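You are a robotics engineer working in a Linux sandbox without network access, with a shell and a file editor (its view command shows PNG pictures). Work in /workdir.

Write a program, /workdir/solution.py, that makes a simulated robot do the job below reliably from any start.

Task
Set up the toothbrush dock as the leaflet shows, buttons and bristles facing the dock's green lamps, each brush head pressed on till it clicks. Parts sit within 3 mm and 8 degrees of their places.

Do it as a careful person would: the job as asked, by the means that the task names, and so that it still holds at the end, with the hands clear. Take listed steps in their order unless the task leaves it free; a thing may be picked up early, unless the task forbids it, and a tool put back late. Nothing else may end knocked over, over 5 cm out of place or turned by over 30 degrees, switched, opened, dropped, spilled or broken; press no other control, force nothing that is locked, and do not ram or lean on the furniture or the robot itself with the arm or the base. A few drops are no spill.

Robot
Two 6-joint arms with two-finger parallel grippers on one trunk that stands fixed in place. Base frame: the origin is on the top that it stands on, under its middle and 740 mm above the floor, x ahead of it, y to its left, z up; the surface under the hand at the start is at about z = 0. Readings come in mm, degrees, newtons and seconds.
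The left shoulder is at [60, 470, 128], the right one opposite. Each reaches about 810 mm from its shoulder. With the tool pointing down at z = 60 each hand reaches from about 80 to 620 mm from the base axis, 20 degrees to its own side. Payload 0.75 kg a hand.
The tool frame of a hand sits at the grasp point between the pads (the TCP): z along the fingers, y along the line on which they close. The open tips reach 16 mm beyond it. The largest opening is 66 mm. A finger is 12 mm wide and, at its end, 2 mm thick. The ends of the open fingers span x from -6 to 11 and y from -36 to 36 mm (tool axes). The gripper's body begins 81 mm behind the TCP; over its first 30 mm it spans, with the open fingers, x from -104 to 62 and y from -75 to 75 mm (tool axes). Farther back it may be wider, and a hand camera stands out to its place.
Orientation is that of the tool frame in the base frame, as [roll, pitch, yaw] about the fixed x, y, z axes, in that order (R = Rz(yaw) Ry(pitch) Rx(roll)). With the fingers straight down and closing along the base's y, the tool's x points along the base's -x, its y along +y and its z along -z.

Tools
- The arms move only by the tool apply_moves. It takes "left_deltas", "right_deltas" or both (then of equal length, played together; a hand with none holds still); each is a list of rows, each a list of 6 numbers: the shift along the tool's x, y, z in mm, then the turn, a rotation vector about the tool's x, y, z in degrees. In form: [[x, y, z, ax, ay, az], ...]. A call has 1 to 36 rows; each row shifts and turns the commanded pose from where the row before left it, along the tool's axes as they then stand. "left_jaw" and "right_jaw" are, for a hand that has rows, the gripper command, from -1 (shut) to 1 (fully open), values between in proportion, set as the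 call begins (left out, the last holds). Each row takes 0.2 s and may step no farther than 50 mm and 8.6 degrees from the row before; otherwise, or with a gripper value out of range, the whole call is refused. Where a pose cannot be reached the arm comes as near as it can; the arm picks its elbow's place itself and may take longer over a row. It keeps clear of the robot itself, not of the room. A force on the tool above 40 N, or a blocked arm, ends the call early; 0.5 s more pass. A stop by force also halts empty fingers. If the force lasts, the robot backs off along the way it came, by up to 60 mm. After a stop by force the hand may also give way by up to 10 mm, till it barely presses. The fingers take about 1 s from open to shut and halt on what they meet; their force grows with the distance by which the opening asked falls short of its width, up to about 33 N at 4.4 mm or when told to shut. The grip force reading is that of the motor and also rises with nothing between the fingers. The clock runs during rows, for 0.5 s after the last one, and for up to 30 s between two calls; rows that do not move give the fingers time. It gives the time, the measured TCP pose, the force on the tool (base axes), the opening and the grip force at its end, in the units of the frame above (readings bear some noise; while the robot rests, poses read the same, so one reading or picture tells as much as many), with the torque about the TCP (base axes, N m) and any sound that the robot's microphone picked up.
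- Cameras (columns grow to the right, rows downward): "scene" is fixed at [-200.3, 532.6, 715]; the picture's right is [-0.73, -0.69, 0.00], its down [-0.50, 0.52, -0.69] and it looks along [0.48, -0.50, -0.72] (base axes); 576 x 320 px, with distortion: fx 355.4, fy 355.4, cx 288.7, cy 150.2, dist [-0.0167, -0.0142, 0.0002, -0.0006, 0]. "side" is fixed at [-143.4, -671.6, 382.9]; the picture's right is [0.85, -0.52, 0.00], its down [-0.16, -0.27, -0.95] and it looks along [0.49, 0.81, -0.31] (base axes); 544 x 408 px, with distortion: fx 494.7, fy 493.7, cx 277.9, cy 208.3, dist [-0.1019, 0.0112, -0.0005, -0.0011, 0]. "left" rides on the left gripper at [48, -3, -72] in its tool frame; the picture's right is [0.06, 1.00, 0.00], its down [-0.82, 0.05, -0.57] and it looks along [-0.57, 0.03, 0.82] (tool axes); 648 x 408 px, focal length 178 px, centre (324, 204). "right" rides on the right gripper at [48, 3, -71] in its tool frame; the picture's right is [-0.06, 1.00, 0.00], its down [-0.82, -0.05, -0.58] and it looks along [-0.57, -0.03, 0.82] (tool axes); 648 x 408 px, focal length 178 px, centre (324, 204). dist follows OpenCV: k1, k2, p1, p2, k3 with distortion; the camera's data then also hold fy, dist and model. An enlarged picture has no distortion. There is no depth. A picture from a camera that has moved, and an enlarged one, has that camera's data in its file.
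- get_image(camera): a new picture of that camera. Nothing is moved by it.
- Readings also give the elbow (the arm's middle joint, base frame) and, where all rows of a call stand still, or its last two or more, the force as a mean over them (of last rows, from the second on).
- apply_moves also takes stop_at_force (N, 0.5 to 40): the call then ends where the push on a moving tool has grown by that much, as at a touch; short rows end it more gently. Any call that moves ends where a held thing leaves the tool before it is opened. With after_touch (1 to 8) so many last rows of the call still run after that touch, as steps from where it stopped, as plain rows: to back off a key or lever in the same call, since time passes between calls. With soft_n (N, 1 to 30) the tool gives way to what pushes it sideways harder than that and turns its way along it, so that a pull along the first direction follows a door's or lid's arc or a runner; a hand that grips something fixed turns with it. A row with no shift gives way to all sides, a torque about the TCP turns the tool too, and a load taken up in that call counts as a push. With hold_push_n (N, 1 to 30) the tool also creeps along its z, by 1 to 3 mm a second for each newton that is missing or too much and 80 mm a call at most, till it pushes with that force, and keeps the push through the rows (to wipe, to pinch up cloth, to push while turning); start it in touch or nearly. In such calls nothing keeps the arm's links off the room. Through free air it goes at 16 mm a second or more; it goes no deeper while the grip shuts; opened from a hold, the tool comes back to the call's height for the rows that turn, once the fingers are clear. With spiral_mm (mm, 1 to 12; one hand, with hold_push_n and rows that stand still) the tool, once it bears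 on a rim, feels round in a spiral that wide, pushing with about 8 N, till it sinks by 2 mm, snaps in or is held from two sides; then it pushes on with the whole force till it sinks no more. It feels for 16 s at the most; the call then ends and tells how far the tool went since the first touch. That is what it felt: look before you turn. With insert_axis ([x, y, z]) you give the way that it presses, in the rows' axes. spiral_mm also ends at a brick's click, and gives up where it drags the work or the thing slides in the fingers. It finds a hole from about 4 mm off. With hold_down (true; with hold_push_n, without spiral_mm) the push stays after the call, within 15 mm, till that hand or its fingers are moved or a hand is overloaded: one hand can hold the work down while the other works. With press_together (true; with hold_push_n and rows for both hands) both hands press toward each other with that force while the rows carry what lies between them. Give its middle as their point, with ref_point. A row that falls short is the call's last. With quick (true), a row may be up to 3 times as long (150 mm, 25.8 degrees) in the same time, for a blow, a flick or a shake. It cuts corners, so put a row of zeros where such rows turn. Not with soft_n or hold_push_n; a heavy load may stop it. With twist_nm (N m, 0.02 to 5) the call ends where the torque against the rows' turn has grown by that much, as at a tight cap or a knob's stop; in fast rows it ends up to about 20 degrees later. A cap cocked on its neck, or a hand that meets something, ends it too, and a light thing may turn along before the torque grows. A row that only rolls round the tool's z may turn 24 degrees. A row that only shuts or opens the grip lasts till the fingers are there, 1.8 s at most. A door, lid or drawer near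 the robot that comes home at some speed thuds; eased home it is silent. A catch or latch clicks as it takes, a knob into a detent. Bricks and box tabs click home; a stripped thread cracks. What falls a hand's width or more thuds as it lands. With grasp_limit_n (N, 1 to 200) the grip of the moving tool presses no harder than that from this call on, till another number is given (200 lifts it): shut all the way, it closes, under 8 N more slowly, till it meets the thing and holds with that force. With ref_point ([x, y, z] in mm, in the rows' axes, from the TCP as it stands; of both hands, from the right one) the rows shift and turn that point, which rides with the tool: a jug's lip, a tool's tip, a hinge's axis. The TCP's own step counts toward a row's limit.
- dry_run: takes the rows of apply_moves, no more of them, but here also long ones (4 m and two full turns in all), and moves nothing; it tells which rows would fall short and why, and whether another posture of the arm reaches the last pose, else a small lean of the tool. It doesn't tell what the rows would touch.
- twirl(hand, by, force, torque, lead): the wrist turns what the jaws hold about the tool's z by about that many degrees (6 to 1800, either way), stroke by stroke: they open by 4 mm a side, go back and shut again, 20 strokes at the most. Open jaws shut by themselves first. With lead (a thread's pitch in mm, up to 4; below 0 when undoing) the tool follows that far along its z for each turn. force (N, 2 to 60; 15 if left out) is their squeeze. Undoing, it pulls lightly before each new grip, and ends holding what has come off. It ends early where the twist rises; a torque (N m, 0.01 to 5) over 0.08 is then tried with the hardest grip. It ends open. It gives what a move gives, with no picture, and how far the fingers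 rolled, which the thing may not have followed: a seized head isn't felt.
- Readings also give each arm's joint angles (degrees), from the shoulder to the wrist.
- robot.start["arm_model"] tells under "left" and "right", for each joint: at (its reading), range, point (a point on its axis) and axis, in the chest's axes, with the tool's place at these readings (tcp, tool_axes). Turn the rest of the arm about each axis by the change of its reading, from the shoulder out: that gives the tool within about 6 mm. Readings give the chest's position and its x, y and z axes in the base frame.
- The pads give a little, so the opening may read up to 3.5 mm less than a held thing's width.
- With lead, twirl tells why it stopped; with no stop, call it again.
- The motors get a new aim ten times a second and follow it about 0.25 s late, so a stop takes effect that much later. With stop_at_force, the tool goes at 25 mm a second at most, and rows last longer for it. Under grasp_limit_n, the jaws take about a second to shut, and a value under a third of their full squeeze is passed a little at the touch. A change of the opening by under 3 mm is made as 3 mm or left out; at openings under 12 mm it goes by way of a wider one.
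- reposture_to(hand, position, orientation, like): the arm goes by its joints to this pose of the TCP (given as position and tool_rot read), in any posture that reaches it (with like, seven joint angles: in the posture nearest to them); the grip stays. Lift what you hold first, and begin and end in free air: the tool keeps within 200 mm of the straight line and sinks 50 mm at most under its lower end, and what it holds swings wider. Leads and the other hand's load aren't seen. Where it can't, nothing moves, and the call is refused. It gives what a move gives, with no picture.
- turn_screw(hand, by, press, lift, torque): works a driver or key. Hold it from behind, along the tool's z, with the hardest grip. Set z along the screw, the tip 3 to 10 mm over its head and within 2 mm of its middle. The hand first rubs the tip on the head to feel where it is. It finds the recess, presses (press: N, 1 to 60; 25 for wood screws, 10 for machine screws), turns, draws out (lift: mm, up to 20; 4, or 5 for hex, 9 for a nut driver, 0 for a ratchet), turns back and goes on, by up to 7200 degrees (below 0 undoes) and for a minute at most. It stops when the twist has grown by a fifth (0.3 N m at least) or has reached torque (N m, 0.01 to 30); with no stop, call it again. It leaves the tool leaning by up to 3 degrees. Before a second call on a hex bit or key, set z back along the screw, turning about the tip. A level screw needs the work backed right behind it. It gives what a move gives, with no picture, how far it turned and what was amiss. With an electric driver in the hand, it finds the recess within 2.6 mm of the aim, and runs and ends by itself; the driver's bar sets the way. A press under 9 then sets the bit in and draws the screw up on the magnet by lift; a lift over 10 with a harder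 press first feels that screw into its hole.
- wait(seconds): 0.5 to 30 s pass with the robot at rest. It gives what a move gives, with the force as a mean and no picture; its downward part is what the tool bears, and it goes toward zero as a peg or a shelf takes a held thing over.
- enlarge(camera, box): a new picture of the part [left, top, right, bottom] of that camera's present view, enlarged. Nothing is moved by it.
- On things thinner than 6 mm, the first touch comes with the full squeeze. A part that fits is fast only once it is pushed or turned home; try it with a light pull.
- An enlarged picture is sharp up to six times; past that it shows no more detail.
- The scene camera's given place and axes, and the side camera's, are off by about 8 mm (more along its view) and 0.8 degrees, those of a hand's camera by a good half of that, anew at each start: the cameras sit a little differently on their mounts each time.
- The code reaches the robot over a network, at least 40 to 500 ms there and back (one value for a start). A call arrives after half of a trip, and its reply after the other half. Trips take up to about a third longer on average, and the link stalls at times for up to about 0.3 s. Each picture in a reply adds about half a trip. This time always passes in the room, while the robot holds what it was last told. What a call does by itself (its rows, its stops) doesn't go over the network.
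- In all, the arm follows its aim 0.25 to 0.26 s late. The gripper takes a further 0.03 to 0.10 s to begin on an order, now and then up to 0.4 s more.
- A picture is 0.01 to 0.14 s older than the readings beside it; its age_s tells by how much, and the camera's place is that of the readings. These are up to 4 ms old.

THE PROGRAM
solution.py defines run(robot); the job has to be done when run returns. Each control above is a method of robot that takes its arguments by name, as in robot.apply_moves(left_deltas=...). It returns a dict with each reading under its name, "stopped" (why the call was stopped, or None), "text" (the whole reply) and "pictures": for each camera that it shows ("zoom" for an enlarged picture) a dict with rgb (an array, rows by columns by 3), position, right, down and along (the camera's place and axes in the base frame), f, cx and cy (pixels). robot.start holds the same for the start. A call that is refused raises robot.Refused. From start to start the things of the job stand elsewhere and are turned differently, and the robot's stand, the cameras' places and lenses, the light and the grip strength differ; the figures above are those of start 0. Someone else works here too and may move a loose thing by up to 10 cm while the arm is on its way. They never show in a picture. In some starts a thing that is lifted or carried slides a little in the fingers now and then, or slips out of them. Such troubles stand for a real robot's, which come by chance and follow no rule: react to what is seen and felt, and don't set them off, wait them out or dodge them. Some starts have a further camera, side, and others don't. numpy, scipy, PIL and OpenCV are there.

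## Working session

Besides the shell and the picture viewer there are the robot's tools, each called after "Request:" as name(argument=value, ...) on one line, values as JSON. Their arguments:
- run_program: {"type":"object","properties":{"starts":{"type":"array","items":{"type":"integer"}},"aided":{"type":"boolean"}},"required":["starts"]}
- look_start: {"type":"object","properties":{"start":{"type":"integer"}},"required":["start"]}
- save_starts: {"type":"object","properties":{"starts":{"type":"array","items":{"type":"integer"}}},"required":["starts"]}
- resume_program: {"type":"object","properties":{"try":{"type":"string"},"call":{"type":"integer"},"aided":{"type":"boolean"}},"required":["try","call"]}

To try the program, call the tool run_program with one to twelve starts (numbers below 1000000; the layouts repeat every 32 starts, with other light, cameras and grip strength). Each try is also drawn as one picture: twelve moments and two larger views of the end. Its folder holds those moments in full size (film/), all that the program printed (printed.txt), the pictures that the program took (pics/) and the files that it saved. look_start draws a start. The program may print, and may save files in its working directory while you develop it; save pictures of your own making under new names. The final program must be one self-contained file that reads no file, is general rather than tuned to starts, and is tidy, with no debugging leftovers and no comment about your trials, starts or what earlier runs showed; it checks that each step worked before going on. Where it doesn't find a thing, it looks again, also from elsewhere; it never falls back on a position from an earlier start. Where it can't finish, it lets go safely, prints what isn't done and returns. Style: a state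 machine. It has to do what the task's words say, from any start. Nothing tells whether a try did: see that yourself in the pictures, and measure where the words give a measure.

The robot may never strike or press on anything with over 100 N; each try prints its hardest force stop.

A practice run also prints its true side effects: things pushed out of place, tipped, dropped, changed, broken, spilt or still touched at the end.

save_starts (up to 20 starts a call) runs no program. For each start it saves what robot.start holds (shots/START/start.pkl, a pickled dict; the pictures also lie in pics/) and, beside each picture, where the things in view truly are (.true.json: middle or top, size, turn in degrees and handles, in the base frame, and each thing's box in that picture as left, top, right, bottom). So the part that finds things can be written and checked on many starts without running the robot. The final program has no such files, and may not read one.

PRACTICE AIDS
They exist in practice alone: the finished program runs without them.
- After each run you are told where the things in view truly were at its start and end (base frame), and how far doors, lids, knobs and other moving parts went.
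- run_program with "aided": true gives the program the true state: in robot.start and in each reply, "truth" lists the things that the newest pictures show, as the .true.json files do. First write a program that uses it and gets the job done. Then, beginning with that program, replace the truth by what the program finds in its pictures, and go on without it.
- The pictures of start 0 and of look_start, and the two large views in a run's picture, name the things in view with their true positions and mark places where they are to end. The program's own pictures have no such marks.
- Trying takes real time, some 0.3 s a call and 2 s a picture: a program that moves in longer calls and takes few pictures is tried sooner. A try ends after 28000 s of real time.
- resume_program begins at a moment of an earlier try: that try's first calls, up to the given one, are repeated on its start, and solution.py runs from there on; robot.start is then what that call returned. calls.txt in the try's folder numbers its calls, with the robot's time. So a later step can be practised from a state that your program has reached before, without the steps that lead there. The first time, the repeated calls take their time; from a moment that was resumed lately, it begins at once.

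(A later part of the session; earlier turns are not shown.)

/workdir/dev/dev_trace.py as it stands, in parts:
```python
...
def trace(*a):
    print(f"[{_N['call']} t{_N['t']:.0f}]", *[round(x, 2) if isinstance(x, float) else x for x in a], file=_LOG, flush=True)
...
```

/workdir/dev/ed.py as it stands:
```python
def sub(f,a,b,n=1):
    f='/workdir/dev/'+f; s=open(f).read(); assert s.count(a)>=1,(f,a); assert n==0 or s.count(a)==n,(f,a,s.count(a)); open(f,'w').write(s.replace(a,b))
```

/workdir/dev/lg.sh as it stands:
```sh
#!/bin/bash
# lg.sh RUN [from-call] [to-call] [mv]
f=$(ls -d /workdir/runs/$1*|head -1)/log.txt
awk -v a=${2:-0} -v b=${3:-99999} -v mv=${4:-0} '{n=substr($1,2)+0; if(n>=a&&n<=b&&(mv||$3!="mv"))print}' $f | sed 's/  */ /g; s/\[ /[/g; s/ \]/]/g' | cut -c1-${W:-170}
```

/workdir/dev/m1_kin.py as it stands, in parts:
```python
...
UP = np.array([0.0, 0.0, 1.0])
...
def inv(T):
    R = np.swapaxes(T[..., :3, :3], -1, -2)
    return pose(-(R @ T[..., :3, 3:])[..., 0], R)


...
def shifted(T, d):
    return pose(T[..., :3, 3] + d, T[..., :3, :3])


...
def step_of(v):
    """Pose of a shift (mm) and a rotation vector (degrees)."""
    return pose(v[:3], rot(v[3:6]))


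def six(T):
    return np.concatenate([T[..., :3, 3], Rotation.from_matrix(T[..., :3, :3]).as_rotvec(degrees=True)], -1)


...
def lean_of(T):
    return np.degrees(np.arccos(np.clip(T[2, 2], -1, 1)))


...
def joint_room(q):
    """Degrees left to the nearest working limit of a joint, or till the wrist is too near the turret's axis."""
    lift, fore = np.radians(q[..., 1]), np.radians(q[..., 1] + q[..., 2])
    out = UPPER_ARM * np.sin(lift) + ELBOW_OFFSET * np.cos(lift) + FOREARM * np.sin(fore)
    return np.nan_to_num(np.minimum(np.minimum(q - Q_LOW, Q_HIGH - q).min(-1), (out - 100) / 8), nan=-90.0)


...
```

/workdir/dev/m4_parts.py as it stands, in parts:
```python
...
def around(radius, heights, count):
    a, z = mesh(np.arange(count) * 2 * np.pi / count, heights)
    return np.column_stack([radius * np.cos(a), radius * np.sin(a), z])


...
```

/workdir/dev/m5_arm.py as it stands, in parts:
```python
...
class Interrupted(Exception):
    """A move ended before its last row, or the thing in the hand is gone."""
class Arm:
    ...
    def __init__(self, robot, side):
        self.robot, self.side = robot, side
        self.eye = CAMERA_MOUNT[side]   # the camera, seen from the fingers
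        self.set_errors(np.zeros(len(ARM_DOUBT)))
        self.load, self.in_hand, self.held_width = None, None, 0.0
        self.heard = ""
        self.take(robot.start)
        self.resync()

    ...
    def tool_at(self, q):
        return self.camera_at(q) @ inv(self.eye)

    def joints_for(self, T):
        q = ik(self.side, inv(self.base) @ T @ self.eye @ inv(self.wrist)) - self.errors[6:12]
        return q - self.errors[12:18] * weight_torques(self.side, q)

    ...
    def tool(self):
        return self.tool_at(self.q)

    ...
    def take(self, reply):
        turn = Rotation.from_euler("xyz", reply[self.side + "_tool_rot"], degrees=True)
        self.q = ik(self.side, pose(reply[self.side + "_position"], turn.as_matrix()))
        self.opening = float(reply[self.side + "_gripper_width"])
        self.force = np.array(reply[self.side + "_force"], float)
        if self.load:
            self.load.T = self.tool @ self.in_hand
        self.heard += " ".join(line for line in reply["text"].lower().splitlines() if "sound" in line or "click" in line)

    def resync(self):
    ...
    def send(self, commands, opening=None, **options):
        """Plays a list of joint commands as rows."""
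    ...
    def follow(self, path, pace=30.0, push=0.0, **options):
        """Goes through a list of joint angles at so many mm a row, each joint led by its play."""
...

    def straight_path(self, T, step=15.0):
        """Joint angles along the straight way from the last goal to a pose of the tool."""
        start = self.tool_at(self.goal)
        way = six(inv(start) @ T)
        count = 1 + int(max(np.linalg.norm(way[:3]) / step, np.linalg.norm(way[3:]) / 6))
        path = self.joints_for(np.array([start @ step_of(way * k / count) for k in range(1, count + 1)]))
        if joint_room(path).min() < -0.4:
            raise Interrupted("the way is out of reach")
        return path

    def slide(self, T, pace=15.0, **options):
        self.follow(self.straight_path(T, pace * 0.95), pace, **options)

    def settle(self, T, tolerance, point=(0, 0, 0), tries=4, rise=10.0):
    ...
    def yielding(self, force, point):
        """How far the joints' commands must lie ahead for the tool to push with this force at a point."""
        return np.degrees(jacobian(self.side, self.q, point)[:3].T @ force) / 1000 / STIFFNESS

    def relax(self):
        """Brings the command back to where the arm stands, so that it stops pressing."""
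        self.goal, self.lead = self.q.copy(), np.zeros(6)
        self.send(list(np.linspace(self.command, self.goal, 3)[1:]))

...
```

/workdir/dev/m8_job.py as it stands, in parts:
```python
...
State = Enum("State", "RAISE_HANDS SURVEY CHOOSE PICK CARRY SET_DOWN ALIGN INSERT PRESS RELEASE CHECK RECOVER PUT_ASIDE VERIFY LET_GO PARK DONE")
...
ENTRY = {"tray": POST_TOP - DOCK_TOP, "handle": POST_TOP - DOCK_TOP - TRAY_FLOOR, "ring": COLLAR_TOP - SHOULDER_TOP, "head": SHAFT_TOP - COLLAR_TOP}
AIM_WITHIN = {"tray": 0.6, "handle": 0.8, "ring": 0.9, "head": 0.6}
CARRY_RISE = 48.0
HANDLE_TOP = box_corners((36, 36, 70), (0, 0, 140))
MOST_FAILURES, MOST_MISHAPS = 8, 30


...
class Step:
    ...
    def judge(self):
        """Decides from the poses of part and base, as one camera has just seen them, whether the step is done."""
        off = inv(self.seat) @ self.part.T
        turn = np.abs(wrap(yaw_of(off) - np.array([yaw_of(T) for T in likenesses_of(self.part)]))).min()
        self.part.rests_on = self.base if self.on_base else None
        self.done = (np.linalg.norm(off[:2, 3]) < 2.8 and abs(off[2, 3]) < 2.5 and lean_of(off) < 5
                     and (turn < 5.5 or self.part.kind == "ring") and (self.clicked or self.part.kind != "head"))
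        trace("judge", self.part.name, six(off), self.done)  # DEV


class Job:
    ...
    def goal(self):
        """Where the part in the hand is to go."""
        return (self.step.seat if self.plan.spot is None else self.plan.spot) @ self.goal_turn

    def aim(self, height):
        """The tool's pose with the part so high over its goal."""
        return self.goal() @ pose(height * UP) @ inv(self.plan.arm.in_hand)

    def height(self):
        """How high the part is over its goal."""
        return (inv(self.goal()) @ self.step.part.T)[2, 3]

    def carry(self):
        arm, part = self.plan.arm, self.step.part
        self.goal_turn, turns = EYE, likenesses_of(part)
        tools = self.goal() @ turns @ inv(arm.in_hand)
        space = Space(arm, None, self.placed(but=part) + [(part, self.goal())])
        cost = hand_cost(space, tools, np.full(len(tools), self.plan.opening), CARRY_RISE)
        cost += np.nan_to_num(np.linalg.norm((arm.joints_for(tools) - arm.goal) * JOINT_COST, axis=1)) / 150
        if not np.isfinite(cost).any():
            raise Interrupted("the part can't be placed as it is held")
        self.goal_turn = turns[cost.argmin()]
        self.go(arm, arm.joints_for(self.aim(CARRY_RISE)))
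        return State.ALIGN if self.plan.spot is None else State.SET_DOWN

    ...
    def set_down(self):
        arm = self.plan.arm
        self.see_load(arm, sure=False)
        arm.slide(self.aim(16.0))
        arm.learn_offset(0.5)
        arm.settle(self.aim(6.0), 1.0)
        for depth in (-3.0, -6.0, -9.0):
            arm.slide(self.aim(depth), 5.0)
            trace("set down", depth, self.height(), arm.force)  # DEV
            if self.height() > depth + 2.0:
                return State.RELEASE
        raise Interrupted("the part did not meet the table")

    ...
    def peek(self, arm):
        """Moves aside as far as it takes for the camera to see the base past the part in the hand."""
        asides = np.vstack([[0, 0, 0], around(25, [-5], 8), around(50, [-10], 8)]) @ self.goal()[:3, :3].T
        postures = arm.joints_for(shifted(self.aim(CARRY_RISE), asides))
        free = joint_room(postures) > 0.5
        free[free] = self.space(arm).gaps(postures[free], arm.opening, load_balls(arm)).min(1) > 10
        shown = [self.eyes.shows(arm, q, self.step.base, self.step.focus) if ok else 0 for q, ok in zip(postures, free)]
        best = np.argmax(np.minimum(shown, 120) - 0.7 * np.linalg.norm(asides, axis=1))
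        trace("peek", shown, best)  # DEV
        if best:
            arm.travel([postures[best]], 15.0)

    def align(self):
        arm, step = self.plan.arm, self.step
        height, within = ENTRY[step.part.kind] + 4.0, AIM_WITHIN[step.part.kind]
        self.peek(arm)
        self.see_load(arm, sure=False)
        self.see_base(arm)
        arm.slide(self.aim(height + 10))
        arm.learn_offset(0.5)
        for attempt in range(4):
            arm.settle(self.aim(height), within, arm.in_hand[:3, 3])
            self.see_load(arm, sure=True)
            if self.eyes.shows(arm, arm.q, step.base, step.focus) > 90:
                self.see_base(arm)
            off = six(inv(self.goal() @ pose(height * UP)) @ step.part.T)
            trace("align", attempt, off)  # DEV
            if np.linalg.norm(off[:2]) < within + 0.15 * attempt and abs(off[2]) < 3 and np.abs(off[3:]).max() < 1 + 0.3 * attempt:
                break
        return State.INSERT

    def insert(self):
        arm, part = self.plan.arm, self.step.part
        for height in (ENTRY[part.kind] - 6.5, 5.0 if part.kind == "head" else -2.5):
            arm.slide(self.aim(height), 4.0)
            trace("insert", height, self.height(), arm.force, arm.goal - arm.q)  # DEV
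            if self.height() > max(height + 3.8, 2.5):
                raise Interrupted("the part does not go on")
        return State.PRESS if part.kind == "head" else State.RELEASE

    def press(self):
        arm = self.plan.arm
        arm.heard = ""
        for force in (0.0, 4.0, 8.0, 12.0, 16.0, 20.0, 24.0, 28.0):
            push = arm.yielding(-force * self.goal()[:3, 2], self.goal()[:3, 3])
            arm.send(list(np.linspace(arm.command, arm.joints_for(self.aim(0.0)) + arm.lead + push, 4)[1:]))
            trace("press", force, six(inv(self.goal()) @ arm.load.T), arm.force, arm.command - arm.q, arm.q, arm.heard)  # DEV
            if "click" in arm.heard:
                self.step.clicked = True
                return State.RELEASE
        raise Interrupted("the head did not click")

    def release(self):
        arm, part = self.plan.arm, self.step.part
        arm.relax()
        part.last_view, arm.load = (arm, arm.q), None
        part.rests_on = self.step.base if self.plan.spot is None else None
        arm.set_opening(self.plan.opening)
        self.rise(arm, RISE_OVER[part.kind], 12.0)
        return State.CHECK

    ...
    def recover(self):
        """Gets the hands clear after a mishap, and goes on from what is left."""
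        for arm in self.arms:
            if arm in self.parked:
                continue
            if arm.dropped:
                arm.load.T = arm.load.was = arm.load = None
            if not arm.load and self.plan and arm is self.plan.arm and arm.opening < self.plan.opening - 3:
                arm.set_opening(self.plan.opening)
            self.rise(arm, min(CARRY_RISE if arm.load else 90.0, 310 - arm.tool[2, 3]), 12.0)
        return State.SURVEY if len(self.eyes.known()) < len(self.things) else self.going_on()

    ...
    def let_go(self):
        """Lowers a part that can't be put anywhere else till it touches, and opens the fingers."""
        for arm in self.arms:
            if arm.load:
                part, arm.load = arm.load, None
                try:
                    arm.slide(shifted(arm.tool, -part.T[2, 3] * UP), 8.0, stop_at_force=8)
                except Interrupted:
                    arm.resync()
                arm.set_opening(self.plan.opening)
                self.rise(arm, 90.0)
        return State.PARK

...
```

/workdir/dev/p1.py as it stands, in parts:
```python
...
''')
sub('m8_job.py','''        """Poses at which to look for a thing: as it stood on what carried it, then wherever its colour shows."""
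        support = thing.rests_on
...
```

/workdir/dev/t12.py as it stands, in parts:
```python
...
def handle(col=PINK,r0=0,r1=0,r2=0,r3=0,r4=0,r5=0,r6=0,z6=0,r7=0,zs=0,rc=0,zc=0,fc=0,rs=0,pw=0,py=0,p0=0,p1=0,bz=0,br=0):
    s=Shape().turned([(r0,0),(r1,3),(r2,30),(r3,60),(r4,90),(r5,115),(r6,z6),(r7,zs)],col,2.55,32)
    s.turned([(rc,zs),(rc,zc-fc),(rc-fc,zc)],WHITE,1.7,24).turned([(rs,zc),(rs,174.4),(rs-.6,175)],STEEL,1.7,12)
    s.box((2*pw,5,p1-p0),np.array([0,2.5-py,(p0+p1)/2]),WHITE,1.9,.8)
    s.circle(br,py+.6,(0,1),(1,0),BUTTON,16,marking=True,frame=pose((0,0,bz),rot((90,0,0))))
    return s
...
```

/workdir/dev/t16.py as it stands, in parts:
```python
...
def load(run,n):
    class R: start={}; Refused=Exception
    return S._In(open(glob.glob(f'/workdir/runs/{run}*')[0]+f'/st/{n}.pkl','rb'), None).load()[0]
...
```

View /tmp/a.png

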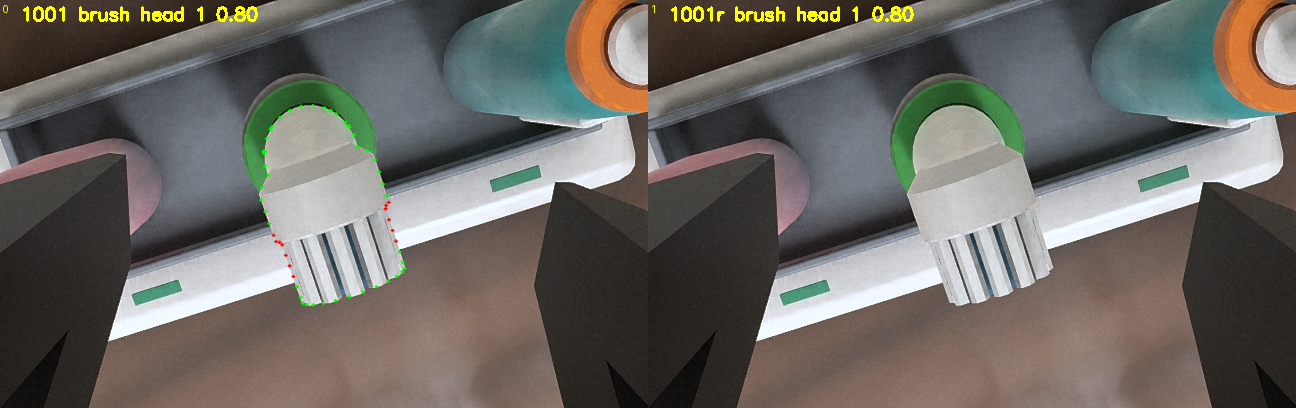

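```bash
cd /workdir/dev; cat > p2.py <<'E'
from ed import sub
sub('m5_arm.py','''        self.heard += " ".join(line for line in reply["text"].lower().splitlines() if "sound" in line or "click" in line)
''','''        self.heard_click |= any("heard" in line and ("snap" in line or "click" in line) for line in reply["text"].splitlines())
''')
sub('m5_arm.py','''        self.heard = ""
''','''        self.heard_click = False
''')
sub('m5_arm.py','''    def straight_path(self, T, step=15.0):
        """Joint angles along the straight way from the last goal to a pose of the tool."""
        start = self.tool_at(self.goal)
        way = six(inv(start) @ T)
        count = 1 + int(max(np.linalg.norm(way[:3]) / step, np.linalg.norm(way[3:]) / 6))
        path = self.joints_for(np.array([start @ step_of(way * k / count) for k in range(1, count + 1)]))
        if joint_room(path).min() < -0.4:
            raise Interrupted("the way is out of reach")
        return path

    def slide(self, T, pace=15.0, **options):
        self.follow(self.straight_path(T, pace * 0.95), pace, **options)
''','''    def slide(self, *ends, pace=15.0, **options):
        """Takes the tool along straight ways from the last goal through these poses."""
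        poses = [self.tool_at(self.goal)]
        for end in ends:
            way = six(inv(poses[-1]) @ end)
            count = 1 + int(max(np.linalg.norm(way[:3]) / (0.95 * pace), np.linalg.norm(way[3:]) / 6))
            poses += [poses[-1] @ step_of(way * k / count) for k in range(1, count + 1)]
        path = self.joints_for(np.array(poses[1:]))
        if joint_room(path).min() < -0.4:
            raise Interrupted("the way is out of reach")
        self.follow(path, pace, **options)
''')
sub('m8_job.py','arm.slide(self.aim(depth), 5.0)','arm.slide(self.aim(depth), pace=5.0)')
sub('m8_job.py','arm.slide(shifted(arm.tool, -part.T[2, 3] * UP), 8.0, stop_at_force=8)','arm.slide(shifted(arm.tool, -part.T[2, 3] * UP), pace=8.0, stop_at_force=8)')
sub('m8_job.py','around(25, [-5], 8), around(50, [-10], 8)','around(25, [0], 8), around(50, [0], 8)')
sub('m8_job.py','''        arm.slide(self.aim(height + 10))
''','''        arm.slide(self.aim(CARRY_RISE), self.aim(height + 10))
''')
sub('m8_job.py','''        for height in (ENTRY[part.kind] - 6.5, 5.0 if part.kind == "head" else -2.5):
            arm.slide(self.aim(height), 4.0)
            trace("insert", height, self.height(), arm.force, arm.goal - arm.q)  # DEV
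            if self.height() > max(height + 3.8, 2.5):
                raise Interrupted("the part does not go on")
        return State.PRESS if part.kind == "head" else State.RELEASE

    def press(self):
        arm = self.plan.arm
        arm.heard = ""
        for force in (0.0, 4.0, 8.0, 12.0, 16.0, 20.0, 24.0, 28.0):
            push = arm.yielding(-force * self.goal()[:3, 2], self.goal()[:3, 3])
            arm.send(list(np.linspace(arm.command, arm.joints_for(self.aim(0.0)) + arm.lead + push, 4)[1:]))
            trace("press", force, six(inv(self.goal()) @ arm.load.T), arm.force, arm.command - arm.q, arm.q, arm.heard)  # DEV
            if "click" in arm.heard:
                self.step.clicked = True
                return State.RELEASE
        raise Interrupted("the head did not click")
''','''        for height in (ENTRY[part.kind] - 6.5, -2.5):
            arm.slide(self.aim(height), pace=4.0)
            trace("insert", height, self.height(), arm.force, arm.goal - arm.q)  # DEV
            if self.height() > max(height + 3.8, 2.5):
                raise Interrupted("the part does not go on")
            if part.kind == "head":
                return State.PRESS
        return State.RELEASE

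    def press(self):
        """Pushes the head down its shaft, harder and harder, till it clicks."""
        arm = self.plan.arm
        arm.heard_click = False
        if self.height() > SHAFT_GRIP + 1:
            arm.slide(self.aim(SHAFT_GRIP), pace=4.0)
        for force in PRESS_FORCES:
            push = arm.yielding(-force * self.goal()[:3, 2], self.goal()[:3, 3])
            arm.send(list(np.linspace(arm.command, arm.joints_for(self.aim(self.height())) + arm.lead + push, 4)[[1, 2, 3, 3]]))
            trace("press", force, six(inv(self.goal()) @ arm.load.T), arm.force, arm.heard_click)  # DEV
            if arm.heard_click or self.height() < -6:
                break
        return State.RELEASE
''')
sub('m8_job.py','''        arm.relax()
        part.last_view''','''        arm.relax()
        self.step.clicked |= arm.heard_click and self.stuck_on()
        part.last_view''')
sub('m8_job.py','''    def carry(self):
''','''    def stuck_on(self):
        """Whether the part in the hand is a head so far down its shaft that it would lift the handle."""
        step = self.step
        return step.part.kind == "head" and self.plan.spot is None and step.base.T is not None and self.height() < SHAFT_GRIP + 6

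    def carry(self):
''')
sub('m8_job.py','''                arm.load.T = arm.load.was = arm.load = None
''','''                arm.load.T = arm.load.was = arm.load = None
            if arm.load and self.stuck_on() and self.step.on_base:
                return State.RELEASE
''')
sub('m8_job.py','''CARRY_RISE = 48.0
''','''CARRY_RISE = 48.0
SHAFT_GRIP = 11.0   # height over its seat from which a head grips the shaft
PRESS_FORCES = (4, 7, 10, 13, 16, 19, 22, 25, 28, 30)
''')
sub('m8_job.py','''        self.done = (np.linalg.norm(off[:2, 3]) < 2.8 and abs(off[2, 3]) < 2.5 and lean_of(off) < 5
                     and (turn < 5.5 or self.part.kind == "ring") and (self.clicked or self.part.kind != "head"))
''','''        home = self.clicked and abs(off[2, 3]) < 6 if self.part.kind == "head" else abs(off[2, 3]) < 3
        self.done = home and np.linalg.norm(off[:2, 3]) < 2.8 and lean_of(off) < 5 and (turn < 5.5 or self.part.kind == "ring")
''')
E
python3 p2.py && python3 build.py
```

```text
2089 lines
```

Request:
run_program(starts=[0,4,5,7], aided=true)

```text
start 0: the program ran to its end; ended at 1239 s after 686 calls; force stops 0; side effects: none; picture: runs/021_start0/film.png
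truly, at the start (base frame, mm): toothbrush dock middle [295.0, 64.0, 21.0], turned -103.0 degrees; drip tray middle [89.0, 240.0, 8.0], turned 147.0 degrees; pink toothbrush handle middle [293.0, 256.0, 93.0], turned -81.0 degrees; yellow name ring middle [64.0, -146.0, 5.0], turned 52.0 degrees; black toothbrush handle middle [305.0, 386.0, 93.0], turned -117.0 degrees; green name ring middle [212.0, -292.0, 5.0], turned 86.0 degrees; teal toothbrush handle middle [299.0, 321.0, 93.0], turned -87.0 degrees; orange name ring middle [105.0, -25.0, 5.0], turned -150.0 degrees; brush head middle [309.0, -103.0, 50.0], turned -120.0 degrees; brush head middle [282.0, -151.0, 50.0], turned -120.0 degrees; brush head middle [255.0, -199.0, 50.0], turned -120.0 degrees; leaflet middle [530.0, -45.0, 133.0], turned -76.0 degrees; peg board middle [284.0, -152.0, 14.0], turned -120.0 degrees; handle block middle [299.0, 321.0, 12.0], turned -95.0 degrees
truly, at the end (base frame, mm): toothbrush dock middle [295.0, 64.0, 21.0], turned -103.0 degrees; drip tray middle [301.0, 63.0, 32.0], turned -103.0 degrees; pink toothbrush handle middle [314.0, 121.0, 116.0], turned -100.0 degrees; yellow name ring middle [314.0, 122.0, 173.0], turned -48.0 degrees; black toothbrush handle middle [300.0, 63.0, 116.0], turned -101.0 degrees; green name ring middle [300.0, 63.0, 173.0], turned 63.0 degrees; teal toothbrush handle middle [287.0, 4.0, 116.0], turned -97.0 degrees; orange name ring middle [286.0, 4.0, 173.0], turned 154.0 degrees; brush head middle [298.0, 63.0, 215.0], turned -102.0 degrees; brush head middle [311.0, 121.0, 215.0], turned -95.0 degrees; brush head middle [285.0, 5.0, 215.0], turned -106.0 degrees; handle block middle [296.0, 322.0, 12.0], turned -95.0 degrees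; peg board middle [283.0, -151.0, 14.0], turned -119.0 degrees
Not in place: drip tray, black handle, teal handle, green ring, brush head 1, brush head 2, brush head 3

start 4: the program ran to its end; ended at 636 s after 376 calls; force stops 0; side effects: none; picture: runs/021_start4/film.png
truly, at the start (base frame, mm): toothbrush dock middle [324.0, 74.0, 21.0], turned 155.0 degrees; drip tray middle [100.0, 141.0, 8.0], turned -46.0 degrees; pink toothbrush handle middle [237.0, 296.0, 93.0], turned -97.0 degrees; yellow name ring middle [160.0, -152.0, 5.0], turned -171.0 degrees; black toothbrush handle middle [283.0, 418.0, 93.0], turned -133.0 degrees; green name ring middle [208.0, -225.0, 5.0], turned 75.0 degrees; teal toothbrush handle middle [260.0, 357.0, 93.0], turned -103.0 degrees; orange name ring middle [195.0, -38.0, 5.0], turned 86.0 degrees; brush head middle [339.0, -143.0, 50.0], turned -119.0 degrees; brush head middle [312.0, -191.0, 50.0], turned -119.0 degrees; brush head middle [285.0, -239.0, 50.0], turned -119.0 degrees; handle block middle [260.0, 357.0, 12.0], turned -111.0 degrees; peg board middle [314.0, -192.0, 14.0], turned -119.0 degrees; leaflet middle [560.0, 96.0, 133.0], turned -91.0 degrees
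truly, at the end (base frame, mm): toothbrush dock middle [324.0, 74.0, 21.0], turned 155.0 degrees; drip tray middle [323.0, 69.0, 32.0], turned 155.0 degrees; pink toothbrush handle middle [377.0, 45.0, 116.0], turned 143.0 degrees; yellow name ring middle [378.0, 45.0, 173.0], turned 179.0 degrees; black toothbrush handle middle [322.0, 70.0, 116.0], turned 38.0 degrees; green name ring middle [322.0, 70.0, 173.0], turned -121.0 degrees; teal toothbrush handle middle [267.0, 94.0, 116.0], turned 163.0 degrees; orange name ring middle [268.0, 95.0, 173.0], turned 163.0 degrees; brush head middle [385.0, 177.0, 38.0], turned -178.0 degrees; brush head middle [312.0, -190.0, 50.0], turned -119.0 degrees; brush head middle [285.0, -238.0, 50.0], turned -119.0 degrees; handle block middle [257.0, 359.0, 12.0], turned -111.0 degrees; peg board middle [314.0, -191.0, 14.0], turned -119.0 degrees
Not in place: brush head 1, brush head 2, brush head 3

start 5: the program ran to its end; ended at 782 s after 429 calls; force stops 0; side effects: none; picture: runs/021_start5/film.png
truly, at the start (base frame, mm): toothbrush dock middle [269.0, 96.0, 21.0], turned 66.0 degrees; drip tray middle [210.0, 330.0, 8.0], turned 138.0 degrees; pink toothbrush handle middle [465.0, 313.0, 93.0], turned -79.0 degrees; yellow name ring middle [293.0, -273.0, 5.0], turned -176.0 degrees; black toothbrush handle middle [472.0, 442.0, 93.0], turned -115.0 degrees; green name ring middle [442.0, -247.0, 5.0], turned -142.0 degrees; teal toothbrush handle middle [468.0, 377.0, 93.0], turned -85.0 degrees; orange name ring middle [366.0, -46.0, 5.0], turned -106.0 degrees; brush head middle [429.0, -27.0, 50.0], turned -83.0 degrees; brush head middle [435.0, -81.0, 50.0], turned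 -83.0 degrees; brush head middle [442.0, -136.0, 50.0], turned -83.0 degrees; handle block middle [468.0, 377.0, 12.0], turned -93.0 degrees; peg board middle [437.0, -81.0, 14.0], turned -83.0 degrees
truly, at the end (base frame, mm): toothbrush dock middle [269.0, 96.0, 21.0], turned 66.0 degrees; drip tray middle [265.0, 97.0, 32.0], turned 66.0 degrees; pink toothbrush handle middle [239.0, 43.0, 116.0], turned 66.0 degrees; yellow name ring middle [239.0, 44.0, 173.0], turned -111.0 degrees; black toothbrush handle middle [264.0, 98.0, 116.0], turned 65.0 degrees; green name ring middle [264.0, 98.0, 173.0], turned 132.0 degrees; teal toothbrush handle middle [289.0, 152.0, 116.0], turned 65.0 degrees; orange name ring middle [289.0, 152.0, 173.0], turned 149.0 degrees; brush head middle [428.0, -27.0, 50.0], turned -84.0 degrees; brush head middle [434.0, -82.0, 50.0], turned -84.0 degrees; brush head middle [164.0, 172.0, 38.0], turned 19.0 degrees; handle block middle [465.0, 378.0, 12.0], turned -93.0 degrees
Not in place: brush head 1, brush head 2, brush head 3

start 7: the program ran to its end; ended at 1285 s after 674 calls; force stops 0; side effects: none; picture: runs/021_start7/film.png
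truly, at the start (base frame, mm): toothbrush dock middle [389.0, 145.0, 21.0], turned 44.0 degrees; drip tray middle [157.0, 138.0, 8.0], turned 138.0 degrees; pink toothbrush handle middle [405.0, 358.0, 93.0], turned -65.0 degrees; yellow name ring middle [300.0, 14.0, 5.0], turned 113.0 degrees; black toothbrush handle middle [381.0, 485.0, 93.0], turned -101.0 degrees; green name ring middle [414.0, -297.0, 5.0], turned 58.0 degrees; teal toothbrush handle middle [393.0, 421.0, 93.0], turned -71.0 degrees; orange name ring middle [490.0, -231.0, 5.0], turned -38.0 degrees; brush head middle [330.0, -83.0, 50.0], turned -85.0 degrees; brush head middle [335.0, -137.0, 50.0], turned -85.0 degrees; brush head middle [339.0, -192.0, 50.0], turned -85.0 degrees; handle block middle [393.0, 421.0, 12.0], turned -79.0 degrees; peg board middle [337.0, -137.0, 14.0], turned -85.0 degrees; leaflet middle [640.0, 200.0, 133.0], turned -88.0 degrees
truly, at the end (base frame, mm): toothbrush dock middle [389.0, 145.0, 21.0], turned 44.0 degrees; drip tray middle [385.0, 150.0, 32.0], turned -136.0 degrees; pink toothbrush handle middle [342.0, 108.0, 116.0], turned 44.0 degrees; yellow name ring middle [342.0, 108.0, 173.0], turned 112.0 degrees; black toothbrush handle middle [385.0, 149.0, 116.0], turned 44.0 degrees; green name ring middle [384.0, 149.0, 173.0], turned 130.0 degrees; teal toothbrush handle middle [428.0, 191.0, 116.0], turned 45.0 degrees; orange name ring middle [429.0, 190.0, 173.0], turned 29.0 degrees; brush head middle [343.0, 106.0, 215.0], turned 46.0 degrees; brush head middle [312.0, 239.0, 38.0], turned -123.0 degrees; brush head middle [333.0, 128.0, 42.0], turned 140.0 degrees; handle block middle [391.0, 421.0, 12.0], turned -79.0 degrees
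Not in place: brush head 1, brush head 3
```

```bash
cd /workdir/dev; ls ../runs/021_start4 | head -20; cat > sm.sh <<'E'
#!/bin/bash
# sm.sh RUN_DIRPREFIX [from] [to] : digest of a log
W=${W:-150} ./lg.sh $1 ${2:-0} ${3:-99999} | grep "PLAN\|INTERR\|LOST\|BUG\|Error\|TEXT\|judge\|STATE \(SURVEY\|VERIFY\|LET_GO\|PUT_ASIDE\|PARK\)" | grep -v "TEXT stops so far: [0-9]*, the hardest at [0-9]* N$"
E
chmod +x sm.sh; ./sm.sh 021_start4; echo; ./sm.sh 021_start5
```

```text
calls.txt
film
film.png
fits
log.txt
pics
printed.txt
solution.py
st
[16 t22] STATE SURVEY real 10 cpu 0
[81 t154] PLAN drip tray left cost 22.0 lean 28 q [-75. 28. 98. -11. 78. -24.] spot None
[119 t216] judge drip tray [-0.62 -0.84 0.3 -0.2 -0.03 180.] True
[119 t216] PLAN black handle left cost 1.9 lean 0 q [-13. -22. 132. 1. 69. -83.] spot None
[145 t261] judge black handle [0.28 -1.75 -1.01 -0.26 -0.06 -1.88] True
[145 t261] PLAN pink handle left cost 4.9 lean 10 q [-54. -16. 127. 12. 71. -108.] spot None
[166 t297] judge pink handle [0.3 -0.91 0.2 0.15 -0.25 -1.13] True
[166 t297] PLAN teal handle left cost 2.8 lean 0 q [-31. -21. 131. 1. 68. 36.] spot None
[194 t335] judge teal handle [-0.2 -0.22 0.05 0.09 0.06 1.28] True
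[194 t335] PLAN green ring right cost 5.6 lean 20 q [68. 13. 120. -13. 64. -27.] spot None
[217 t375] judge green ring [-0.01 -0.42 1.12 0.12 0.31 10.03] True
[217 t375] PLAN yellow ring right cost 5.8 lean 20 q [63. 17. 113. 16. 62. 42.] spot None
[228 t392] INTERRUPTED the way is out of reach
[232 t404] INTERRUPTED the way is out of reach
[232 t404] INTERRUPTED the part can't be placed as it is held
[232 t404] STATE PUT_ASIDE yellow ring real 236 cpu 29
[242 t424] PLAN yellow ring left cost 2.5 lean 10 q [-67. 40. 71. -1. 58. 14.] spot None
[277 t475] judge yellow ring [-0.29 -0.59 0.22 -0.61 0.17 -140.09] True
[277 t475] PLAN orange ring left cost 3.2 lean 10 q [-72. 41. 69. -9. 69. -89.] spot None
[287 t490] TEXT stopped in row 4 (left hand): the held thing left the tool; the commanded pose is now the measured one
[287 t490] INTERRUPTED stopped in row 4 (left hand): the held thing left the tool; the commanded pose is now the measured one
[289 t495] STATE SURVEY orange ring real 283 cpu 33
[305 t519] PLAN orange ring left cost 2.0 lean 0 q [-68. 36. 77. 1. 65. 52.] spot None
[305 t519] INTERRUPTED there is no free way
[306 t522] PLAN orange ring left cost 2.3 lean 0 q [-68. 36. 77. 2. 65. 2.] spot None
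[330 t559] judge orange ring [0.31 -0.7 0.08 0.14 -0.1 -149.99] True
[330 t559] PLAN brush head 1 left cost 10.1 lean 28 q [-68. 55. 42. 6. 53. -11.] spot None
[341 t575] INTERRUPTED the part doesn't show in the fingers
[344 t581] INTERRUPTED the part doesn't show in the fingers
[347 t585] INTERRUPTED the part doesn't show in the fingers
[348 t588] STATE PUT_ASIDE brush head 1 real 335 cpu 37
[350 t591] INTERRUPTED the part doesn't show in the fingers
[353 t595] INTERRUPTED the part doesn't show in the fingers
[356 t599] INTERRUPTED the part doesn't show in the fingers
[357 t601] STATE PUT_ASIDE brush head 1 real 344 cpu 38
[359 t603] INTERRUPTED the part doesn't show in the fingers
[362 t607] INTERRUPTED the part doesn't show in the fingers
[363 t609] STATE PUT_ASIDE brush head 1 real 350 cpu 39
[365 t611] INTERRUPTED the part doesn't show in the fingers
[366 t613] STATE PUT_ASIDE brush head 1 real 353 cpu 39
[368 t615] INTERRUPTED the part doesn't show in the fingers
[369 t617] STATE PUT_ASIDE brush head 1 real 355 cpu 40
[371 t619] INTERRUPTED the part doesn't show in the fingers
[372 t621] STATE LET_GO brush head 1 real 358 cpu 40
[375 t631] STATE PARK brush head 1 real 363 cpu 40

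[16 t24] STATE SURVEY real 10 cpu 0
[78 t175] PLAN drip tray left cost 11.3 lean 1 q [-44. -11. 147. 3. 45. -1.] spot None
[102 t213] judge drip tray [1.02 -0.99 0.51 -0.12 0.71 -0.13] True
[102 t213] PLAN black handle left cost 2.5 lean 0 q [-5. 14. 91. 2. 76. 42.] spot None
[126 t255] judge black handle [0.71 0.45 -0.97 0.16 0.02 -0.08] True
[126 t255] PLAN pink handle left cost 2.8 lean 0 q [-22. 18. 85. 2. 78. -70.] spot None
[152 t306] judge pink handle [1.08 0.36 -0.3 0.3 -0.02 -1.63] True
[152 t306] PLAN teal handle left cost 3.0 lean 0 q [-14. 16. 88. 2. 77. 23.] spot None
[182 t357] judge teal handle [0.79 0.27 -0.39 0.2 -0.04 0.63] True
[182 t357] PLAN green ring right cost 8.5 lean 28 q [24. 43. 70. 12. 93. -151.] spot None
[211 t407] judge green ring [-0.49 -0.06 0.92 0.63 -0.05 -150.07] True
[211 t407] PLAN yellow ring right cost 2.6 lean 10 q [39. 12. 119. -0. 60. 14.] spot None
[223 t430] TEXT heard: thud | stopped in row 10 (right hand): the held thing left the tool; the commanded pose is now the measured one
[223 t430] INTERRUPTED stopped in row 10 (right hand): the held thing left the tool; the commanded pose is now the measured one
[225 t434] STATE SURVEY yellow ring real 230 cpu 26
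[241 t460] PLAN yellow ring right cost 2.6 lean 10 q [58. 28. 93. 4. 68. 41.] spot None
[265 t495] judge yellow ring [0.36 0.38 -0.32 0.43 -0.28 -160.12] True
[265 t495] PLAN orange ring left cost 5.4 lean 20 q [-58. 42. 69. -4. 50. -162.] spot None
[295 t548] judge orange ring [-0.99 -0.72 0.55 -0.45 -0.17 -169.92] True
[295 t548] PLAN brush head 1 right cost 12.4 lean 0 q [42. 38. 71. -4. 73. -57.] spot [345. 0. 0. 0. 0. 90.]
[313 t584] PLAN brush head 1 left cost 1.5 lean 0 q [-59. 45. 59. 2. 77. -146.] spot None
[325 t607] INTERRUPTED the part doesn't show in the fingers
[328 t614] INTERRUPTED the part doesn't show in the fingers
[331 t618] INTERRUPTED the part doesn't show in the fingers
[332 t621] STATE PUT_ASIDE brush head 1 real 323 cpu 32
[344 t640] PLAN brush head 1 left cost 1.7 lean 1 q [-52. 39. 72. 2. 69. -40.] spot None
[368 t677] INTERRUPTED the part doesn't show in the fingers
[371 t681] INTERRUPTED the part doesn't show in the fingers
[380 t693] INTERRUPTED the part doesn't show in the fingers
[381 t696] STATE PUT_ASIDE brush head 1 real 376 cpu 37
[394 t717] PLAN brush head 1 left cost 1.7 lean 1 q [-53. 39. 72. 2. 70. -29.] spot None
[406 t739] INTERRUPTED the part doesn't show in the fingers
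[409 t743] INTERRUPTED the part doesn't show in the fingers
[410 t746] STATE PUT_ASIDE brush head 1 real 403 cpu 39
[412 t750] INTERRUPTED the part doesn't show in the fingers
[413 t752] STATE PUT_ASIDE brush head 1 real 408 cpu 39
[415 t754] INTERRUPTED the part doesn't show in the fingers
[416 t757] STATE PUT_ASIDE brush head 1 real 411 cpu 40
[424 t768] INTERRUPTED the part did not meet the table
[425 t770] STATE LET_GO brush head 1 real 419 cpu 41
[428 t778] STATE PARK brush head 1 real 422 cpu 41
```

```bash
cd /workdir/dev; W=200 ./lg.sh 021_start4 330 350 | grep "fit"; W=200 ./lg.sh 021_start5 313 332 | grep fit;  W=200 ./lg.sh 021_start5 360 380 | grep fit
```

```text
[330 t559] fit 103 orange ring l share 1.00 n 33 miss 0.15 sur 0.4 f 1071 moved [-0.09 0.55 0.17 -0.09 0.05 0.] true [268.0, 95.0, 173.0] 163 tilt=180 foot_top_z=[168.0, 177.0]
[332 t562] fit 104 brush head 1 l share 1.00 n 107 miss 0.21 sur 0.3 f 624 moved [0.16 0.9 -0.01 -0.04 0.07 -0.59] true [339.0, -143.0, 50.0] -119 tilt=0 foot_top_z=[12.0, 88.0]
[338 t571] fit 105 brush head 1 l share 0.57 n 56 miss 0.60 sur 1.8 f 355 moved [-0.31 0.43 -1.59 -0.06 0.09 0.06] true [339.0, -143.0, 50.0] -119 tilt=0 foot_top_z=[12.0, 88.0]
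[341 t575] fit 106 brush head 1 l share 0.22 n 19 miss 0.35 sur 0.8 f 354 moved [-0.16 -0.17 -1.09 -0.33 -0.01 0.13] true [338.0, -141.0, 92.0] -120 tilt=1 foot_top_z=[54.0, 130.0]
[341 t575] fit 107 brush head 1 l share 0.45 n 26 miss 0.66 sur 2.4 f 354 moved [0.04 1.33 -3. -1.87 8.17 -5.19] true [338.0, -141.0, 92.0] -120 tilt=1 foot_top_z=[54.0, 130.0]
[344 t581] fit 108 brush head 1 l share 0.24 n 20 miss 0.50 sur 1.2 f 354 moved [-0.69 -1.12 0.04 1.19 -0.45 0.07] true [325.0, 77.0, 270.0] 154 tilt=2 foot_top_z=[231.0, 308.0]
[344 t581] fit 109 brush head 1 l share 0.46 n 25 miss 0.62 sur 2.2 f 354 moved [-0.51 0.26 -1.34 2.93 6.16 -4.33] true [325.0, 77.0, 270.0] 154 tilt=2 foot_top_z=[231.0, 308.0]
[347 t585] fit 110 brush head 1 l share 0.33 n 25 miss 0.77 sur 2.4 f 354 moved [0.1 0.5 -1.94 0.66 2.47 -1.74] true [326.0, 75.0, 261.0] 153 tilt=1 foot_top_z=[223.0, 299.0]
[347 t585] fit 111 brush head 1 l share 0.47 n 26 miss 0.59 sur 2.2 f 354 moved [-0.58 -0.06 -1.2 1.92 6.55 -4.65] true [326.0, 75.0, 261.0] 153 tilt=1 foot_top_z=[223.0, 299.0]
[350 t591] fit 112 brush head 1 l share 0.48 n 42 miss 0.47 sur 1.3 f 354 moved [-0.87 -1.66 0.02 -0.49 -0.16 0.31] true [386.0, 175.0, 88.0] -177 tilt=1 foot_top_z=[50.0, 126.0]
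[350 t591] fit 113 brush head 1 l share 0.46 n 40 miss 0.31 sur 0.5 f 354 moved [-0.93 -1.79 0.07 -0.72 -0.03 0.71] true [386.0, 175.0, 88.0] -177 tilt=1 foot_top_z=[50.0, 126.0]
[313 t584] fit 91 brush head 1 r share 1.00 n 106 miss 0.33 sur 1.9 f 995 moved [0.09 -0.17 -2.25 -0.48 0.19 -0.67] true [342.0, 0.0, 38.0] 90 tilt=0 foot_top_z=[0.0, 76.0]
[316 t593] fit 92 brush head 1 l share 1.00 n 110 miss 0.28 sur 0.8 f 1057 moved [-2.37 -0.58 0.33 0.04 -0.13 0.33] true [342.0, 0.0, 38.0] 90 tilt=0 foot_top_z=[0.0, 76.0]
[322 t603] fit 93 brush head 1 l share 0.93 n 111 miss 0.33 sur 1.1 f 470 moved [-0.85 0.2 -0.76 -0.04 -0.02 0.02] true [342.0, 0.0, 38.0] 90 tilt=0 foot_top_z=[0.0, 76.0]
[325 t607] fit 94 brush head 1 l share 0.44 n 41 miss 0.61 sur 0.7 f 459 moved [0.4 0.07 -0.37 0.2 0.34 0.98] true [341.0, 0.0, 84.0] 90 tilt=1 foot_top_z=[46.0, 123.0]
[325 t607] fit 95 brush head 1 l share 0.42 n 40 miss 0.58 sur 0.4 f 459 moved [0.44 0.12 -0.45 0.23 0.36 1.38] true [341.0, 0.0, 84.0] 90 tilt=1 foot_top_z=[46.0, 123.0]
[328 t614] fit 96 brush head 1 l share 0.34 n 28 miss 0.50 sur 1.2 f 459 moved [-0.22 0.25 -0.44 1.16 0.48 0.12] true [265.0, 102.0, 263.0] 27 tilt=2 foot_top_z=[224.0, 302.0]
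[328 t614] fit 97 brush head 1 l share 0.42 n 30 miss 0.72 sur 2.8 f 459 moved [3.03 -0.61 -6.66 1.04 -10.33 1.88] true [265.0, 102.0, 263.0] 27 tilt=2 foot_top_z=[224.0, 302.0]
[331 t618] fit 98 brush head 1 l share 0.29 n 25 miss 0.40 sur 1.1 f 459 moved [-0.44 0.07 0.23 0.87 1.31 0.08] true [269.0, 97.0, 262.0] 26 tilt=2 foot_top_z=[223.0, 300.0]
[331 t618] fit 99 brush head 1 l share 0.42 n 32 miss 0.56 sur 2.4 f 459 moved [1.82 -1.04 -4.32 1.11 -8.99 -1.45] true [269.0, 97.0, 262.0] 26 tilt=2 foot_top_z=[223.0, 300.0]
[365 t674] fit 111 brush head 1 l share 0.51 n 43 miss 0.76 sur 1.1 f 482 moved [0.38 0.22 0.28 -0.18 -0.13 -0.08] true [265.0, 96.0, 255.0] 19 tilt=1 foot_top_z=[217.0, 293.0]
[366 t674] fit 112 black handle l share 0.53 n 63 miss 0.67 sur 0.8 f 685 moved [-1.01 0.02 -0.1 0.18 0.07 -0.04] true [264.0, 98.0, 116.0] 65 tilt=0 foot_top_z=[28.0, 203.0]
[368 t677] fit 113 brush head 1 l share 0.43 n 36 miss 0.81 sur 1.0 f 479 moved [-0.29 -0.15 -0.25 0.25 0.11 0.04] true [266.0, 94.0, 255.0] 19 tilt=1 foot_top_z=[216.0, 293.0]
[368 t677] fit 114 brush head 1 l share 0.45 n 38 miss 0.69 sur 0.6 f 479 moved [-0.49 -0.23 -0.91 -0.13 0.61 -2.32] true [266.0, 94.0, 255.0] 19 tilt=1 foot_top_z=[216.0, 293.0]
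[371 t681] fit 115 brush head 1 l share 0.49 n 41 miss 0.75 sur 0.7 f 479 moved [0.16 0.29 -0.47 0.66 -0.2 -0.46] true [265.0, 93.0, 273.0] 19 tilt=1 foot_top_z=[235.0, 312.0]
[371 t681] fit 116 brush head 1 l share 0.48 n 41 miss 0.66 sur 1.0 f 479 moved [0.38 0.52 -1.19 0.44 0.17 -4.46] true [265.0, 93.0, 273.0] 19 tilt=1 foot_top_z=[235.0, 312.0]
[374 t685] fit 117 brush head 1 l share 0.55 n 46 miss 0.73 sur 0.8 f 479 moved [0.22 0.43 -0.54 0.74 -0.15 0.07] true [266.0, 94.0, 274.0] 19 tilt=1 foot_top_z=[236.0, 313.0]
[375 t685] fit 118 black handle l share 0.56 n 74 miss 0.58 sur 0.4 f 758 moved [-0.22 0.02 0.02 0.07 0.17 -0.02] true [264.0, 98.0, 116.0] 65 tilt=0 foot_top_z=[28.0, 203.0]
[380 t693] fit 119 brush head 1 l share 0.49 n 41 miss 0.68 sur 0.4 f 486 moved [-0.02 -0.08 0.13 -0.16 0. -0.01] true [265.0, 94.0, 255.0] 20 tilt=2 foot_top_z=[216.0, 293.0]
[380 t693] fit 120 brush head 1 l share 0.49 n 42 miss 0.67 sur 0.6 f 486 moved [-0.82 -1. -0.22 -1.54 1.15 -0.16] true [265.0, 94.0, 255.0] 20 tilt=2 foot_top_z=[216.0, 293.0]
```

```bash
cd /workdir/dev; python3 vf.py 021_start4 105 106r 108r && cp /tmp/a.png /tmp/b.png; python3 vf.py 021_start5 93 94r 96r; python3 -c "
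import cv2,numpy as np
cv2.imwrite('/tmp/a.png',np.vstack([cv2.imread('/tmp/b.png'),cv2.imread('/tmp/a.png')]))"
```

```text
(no output)
```

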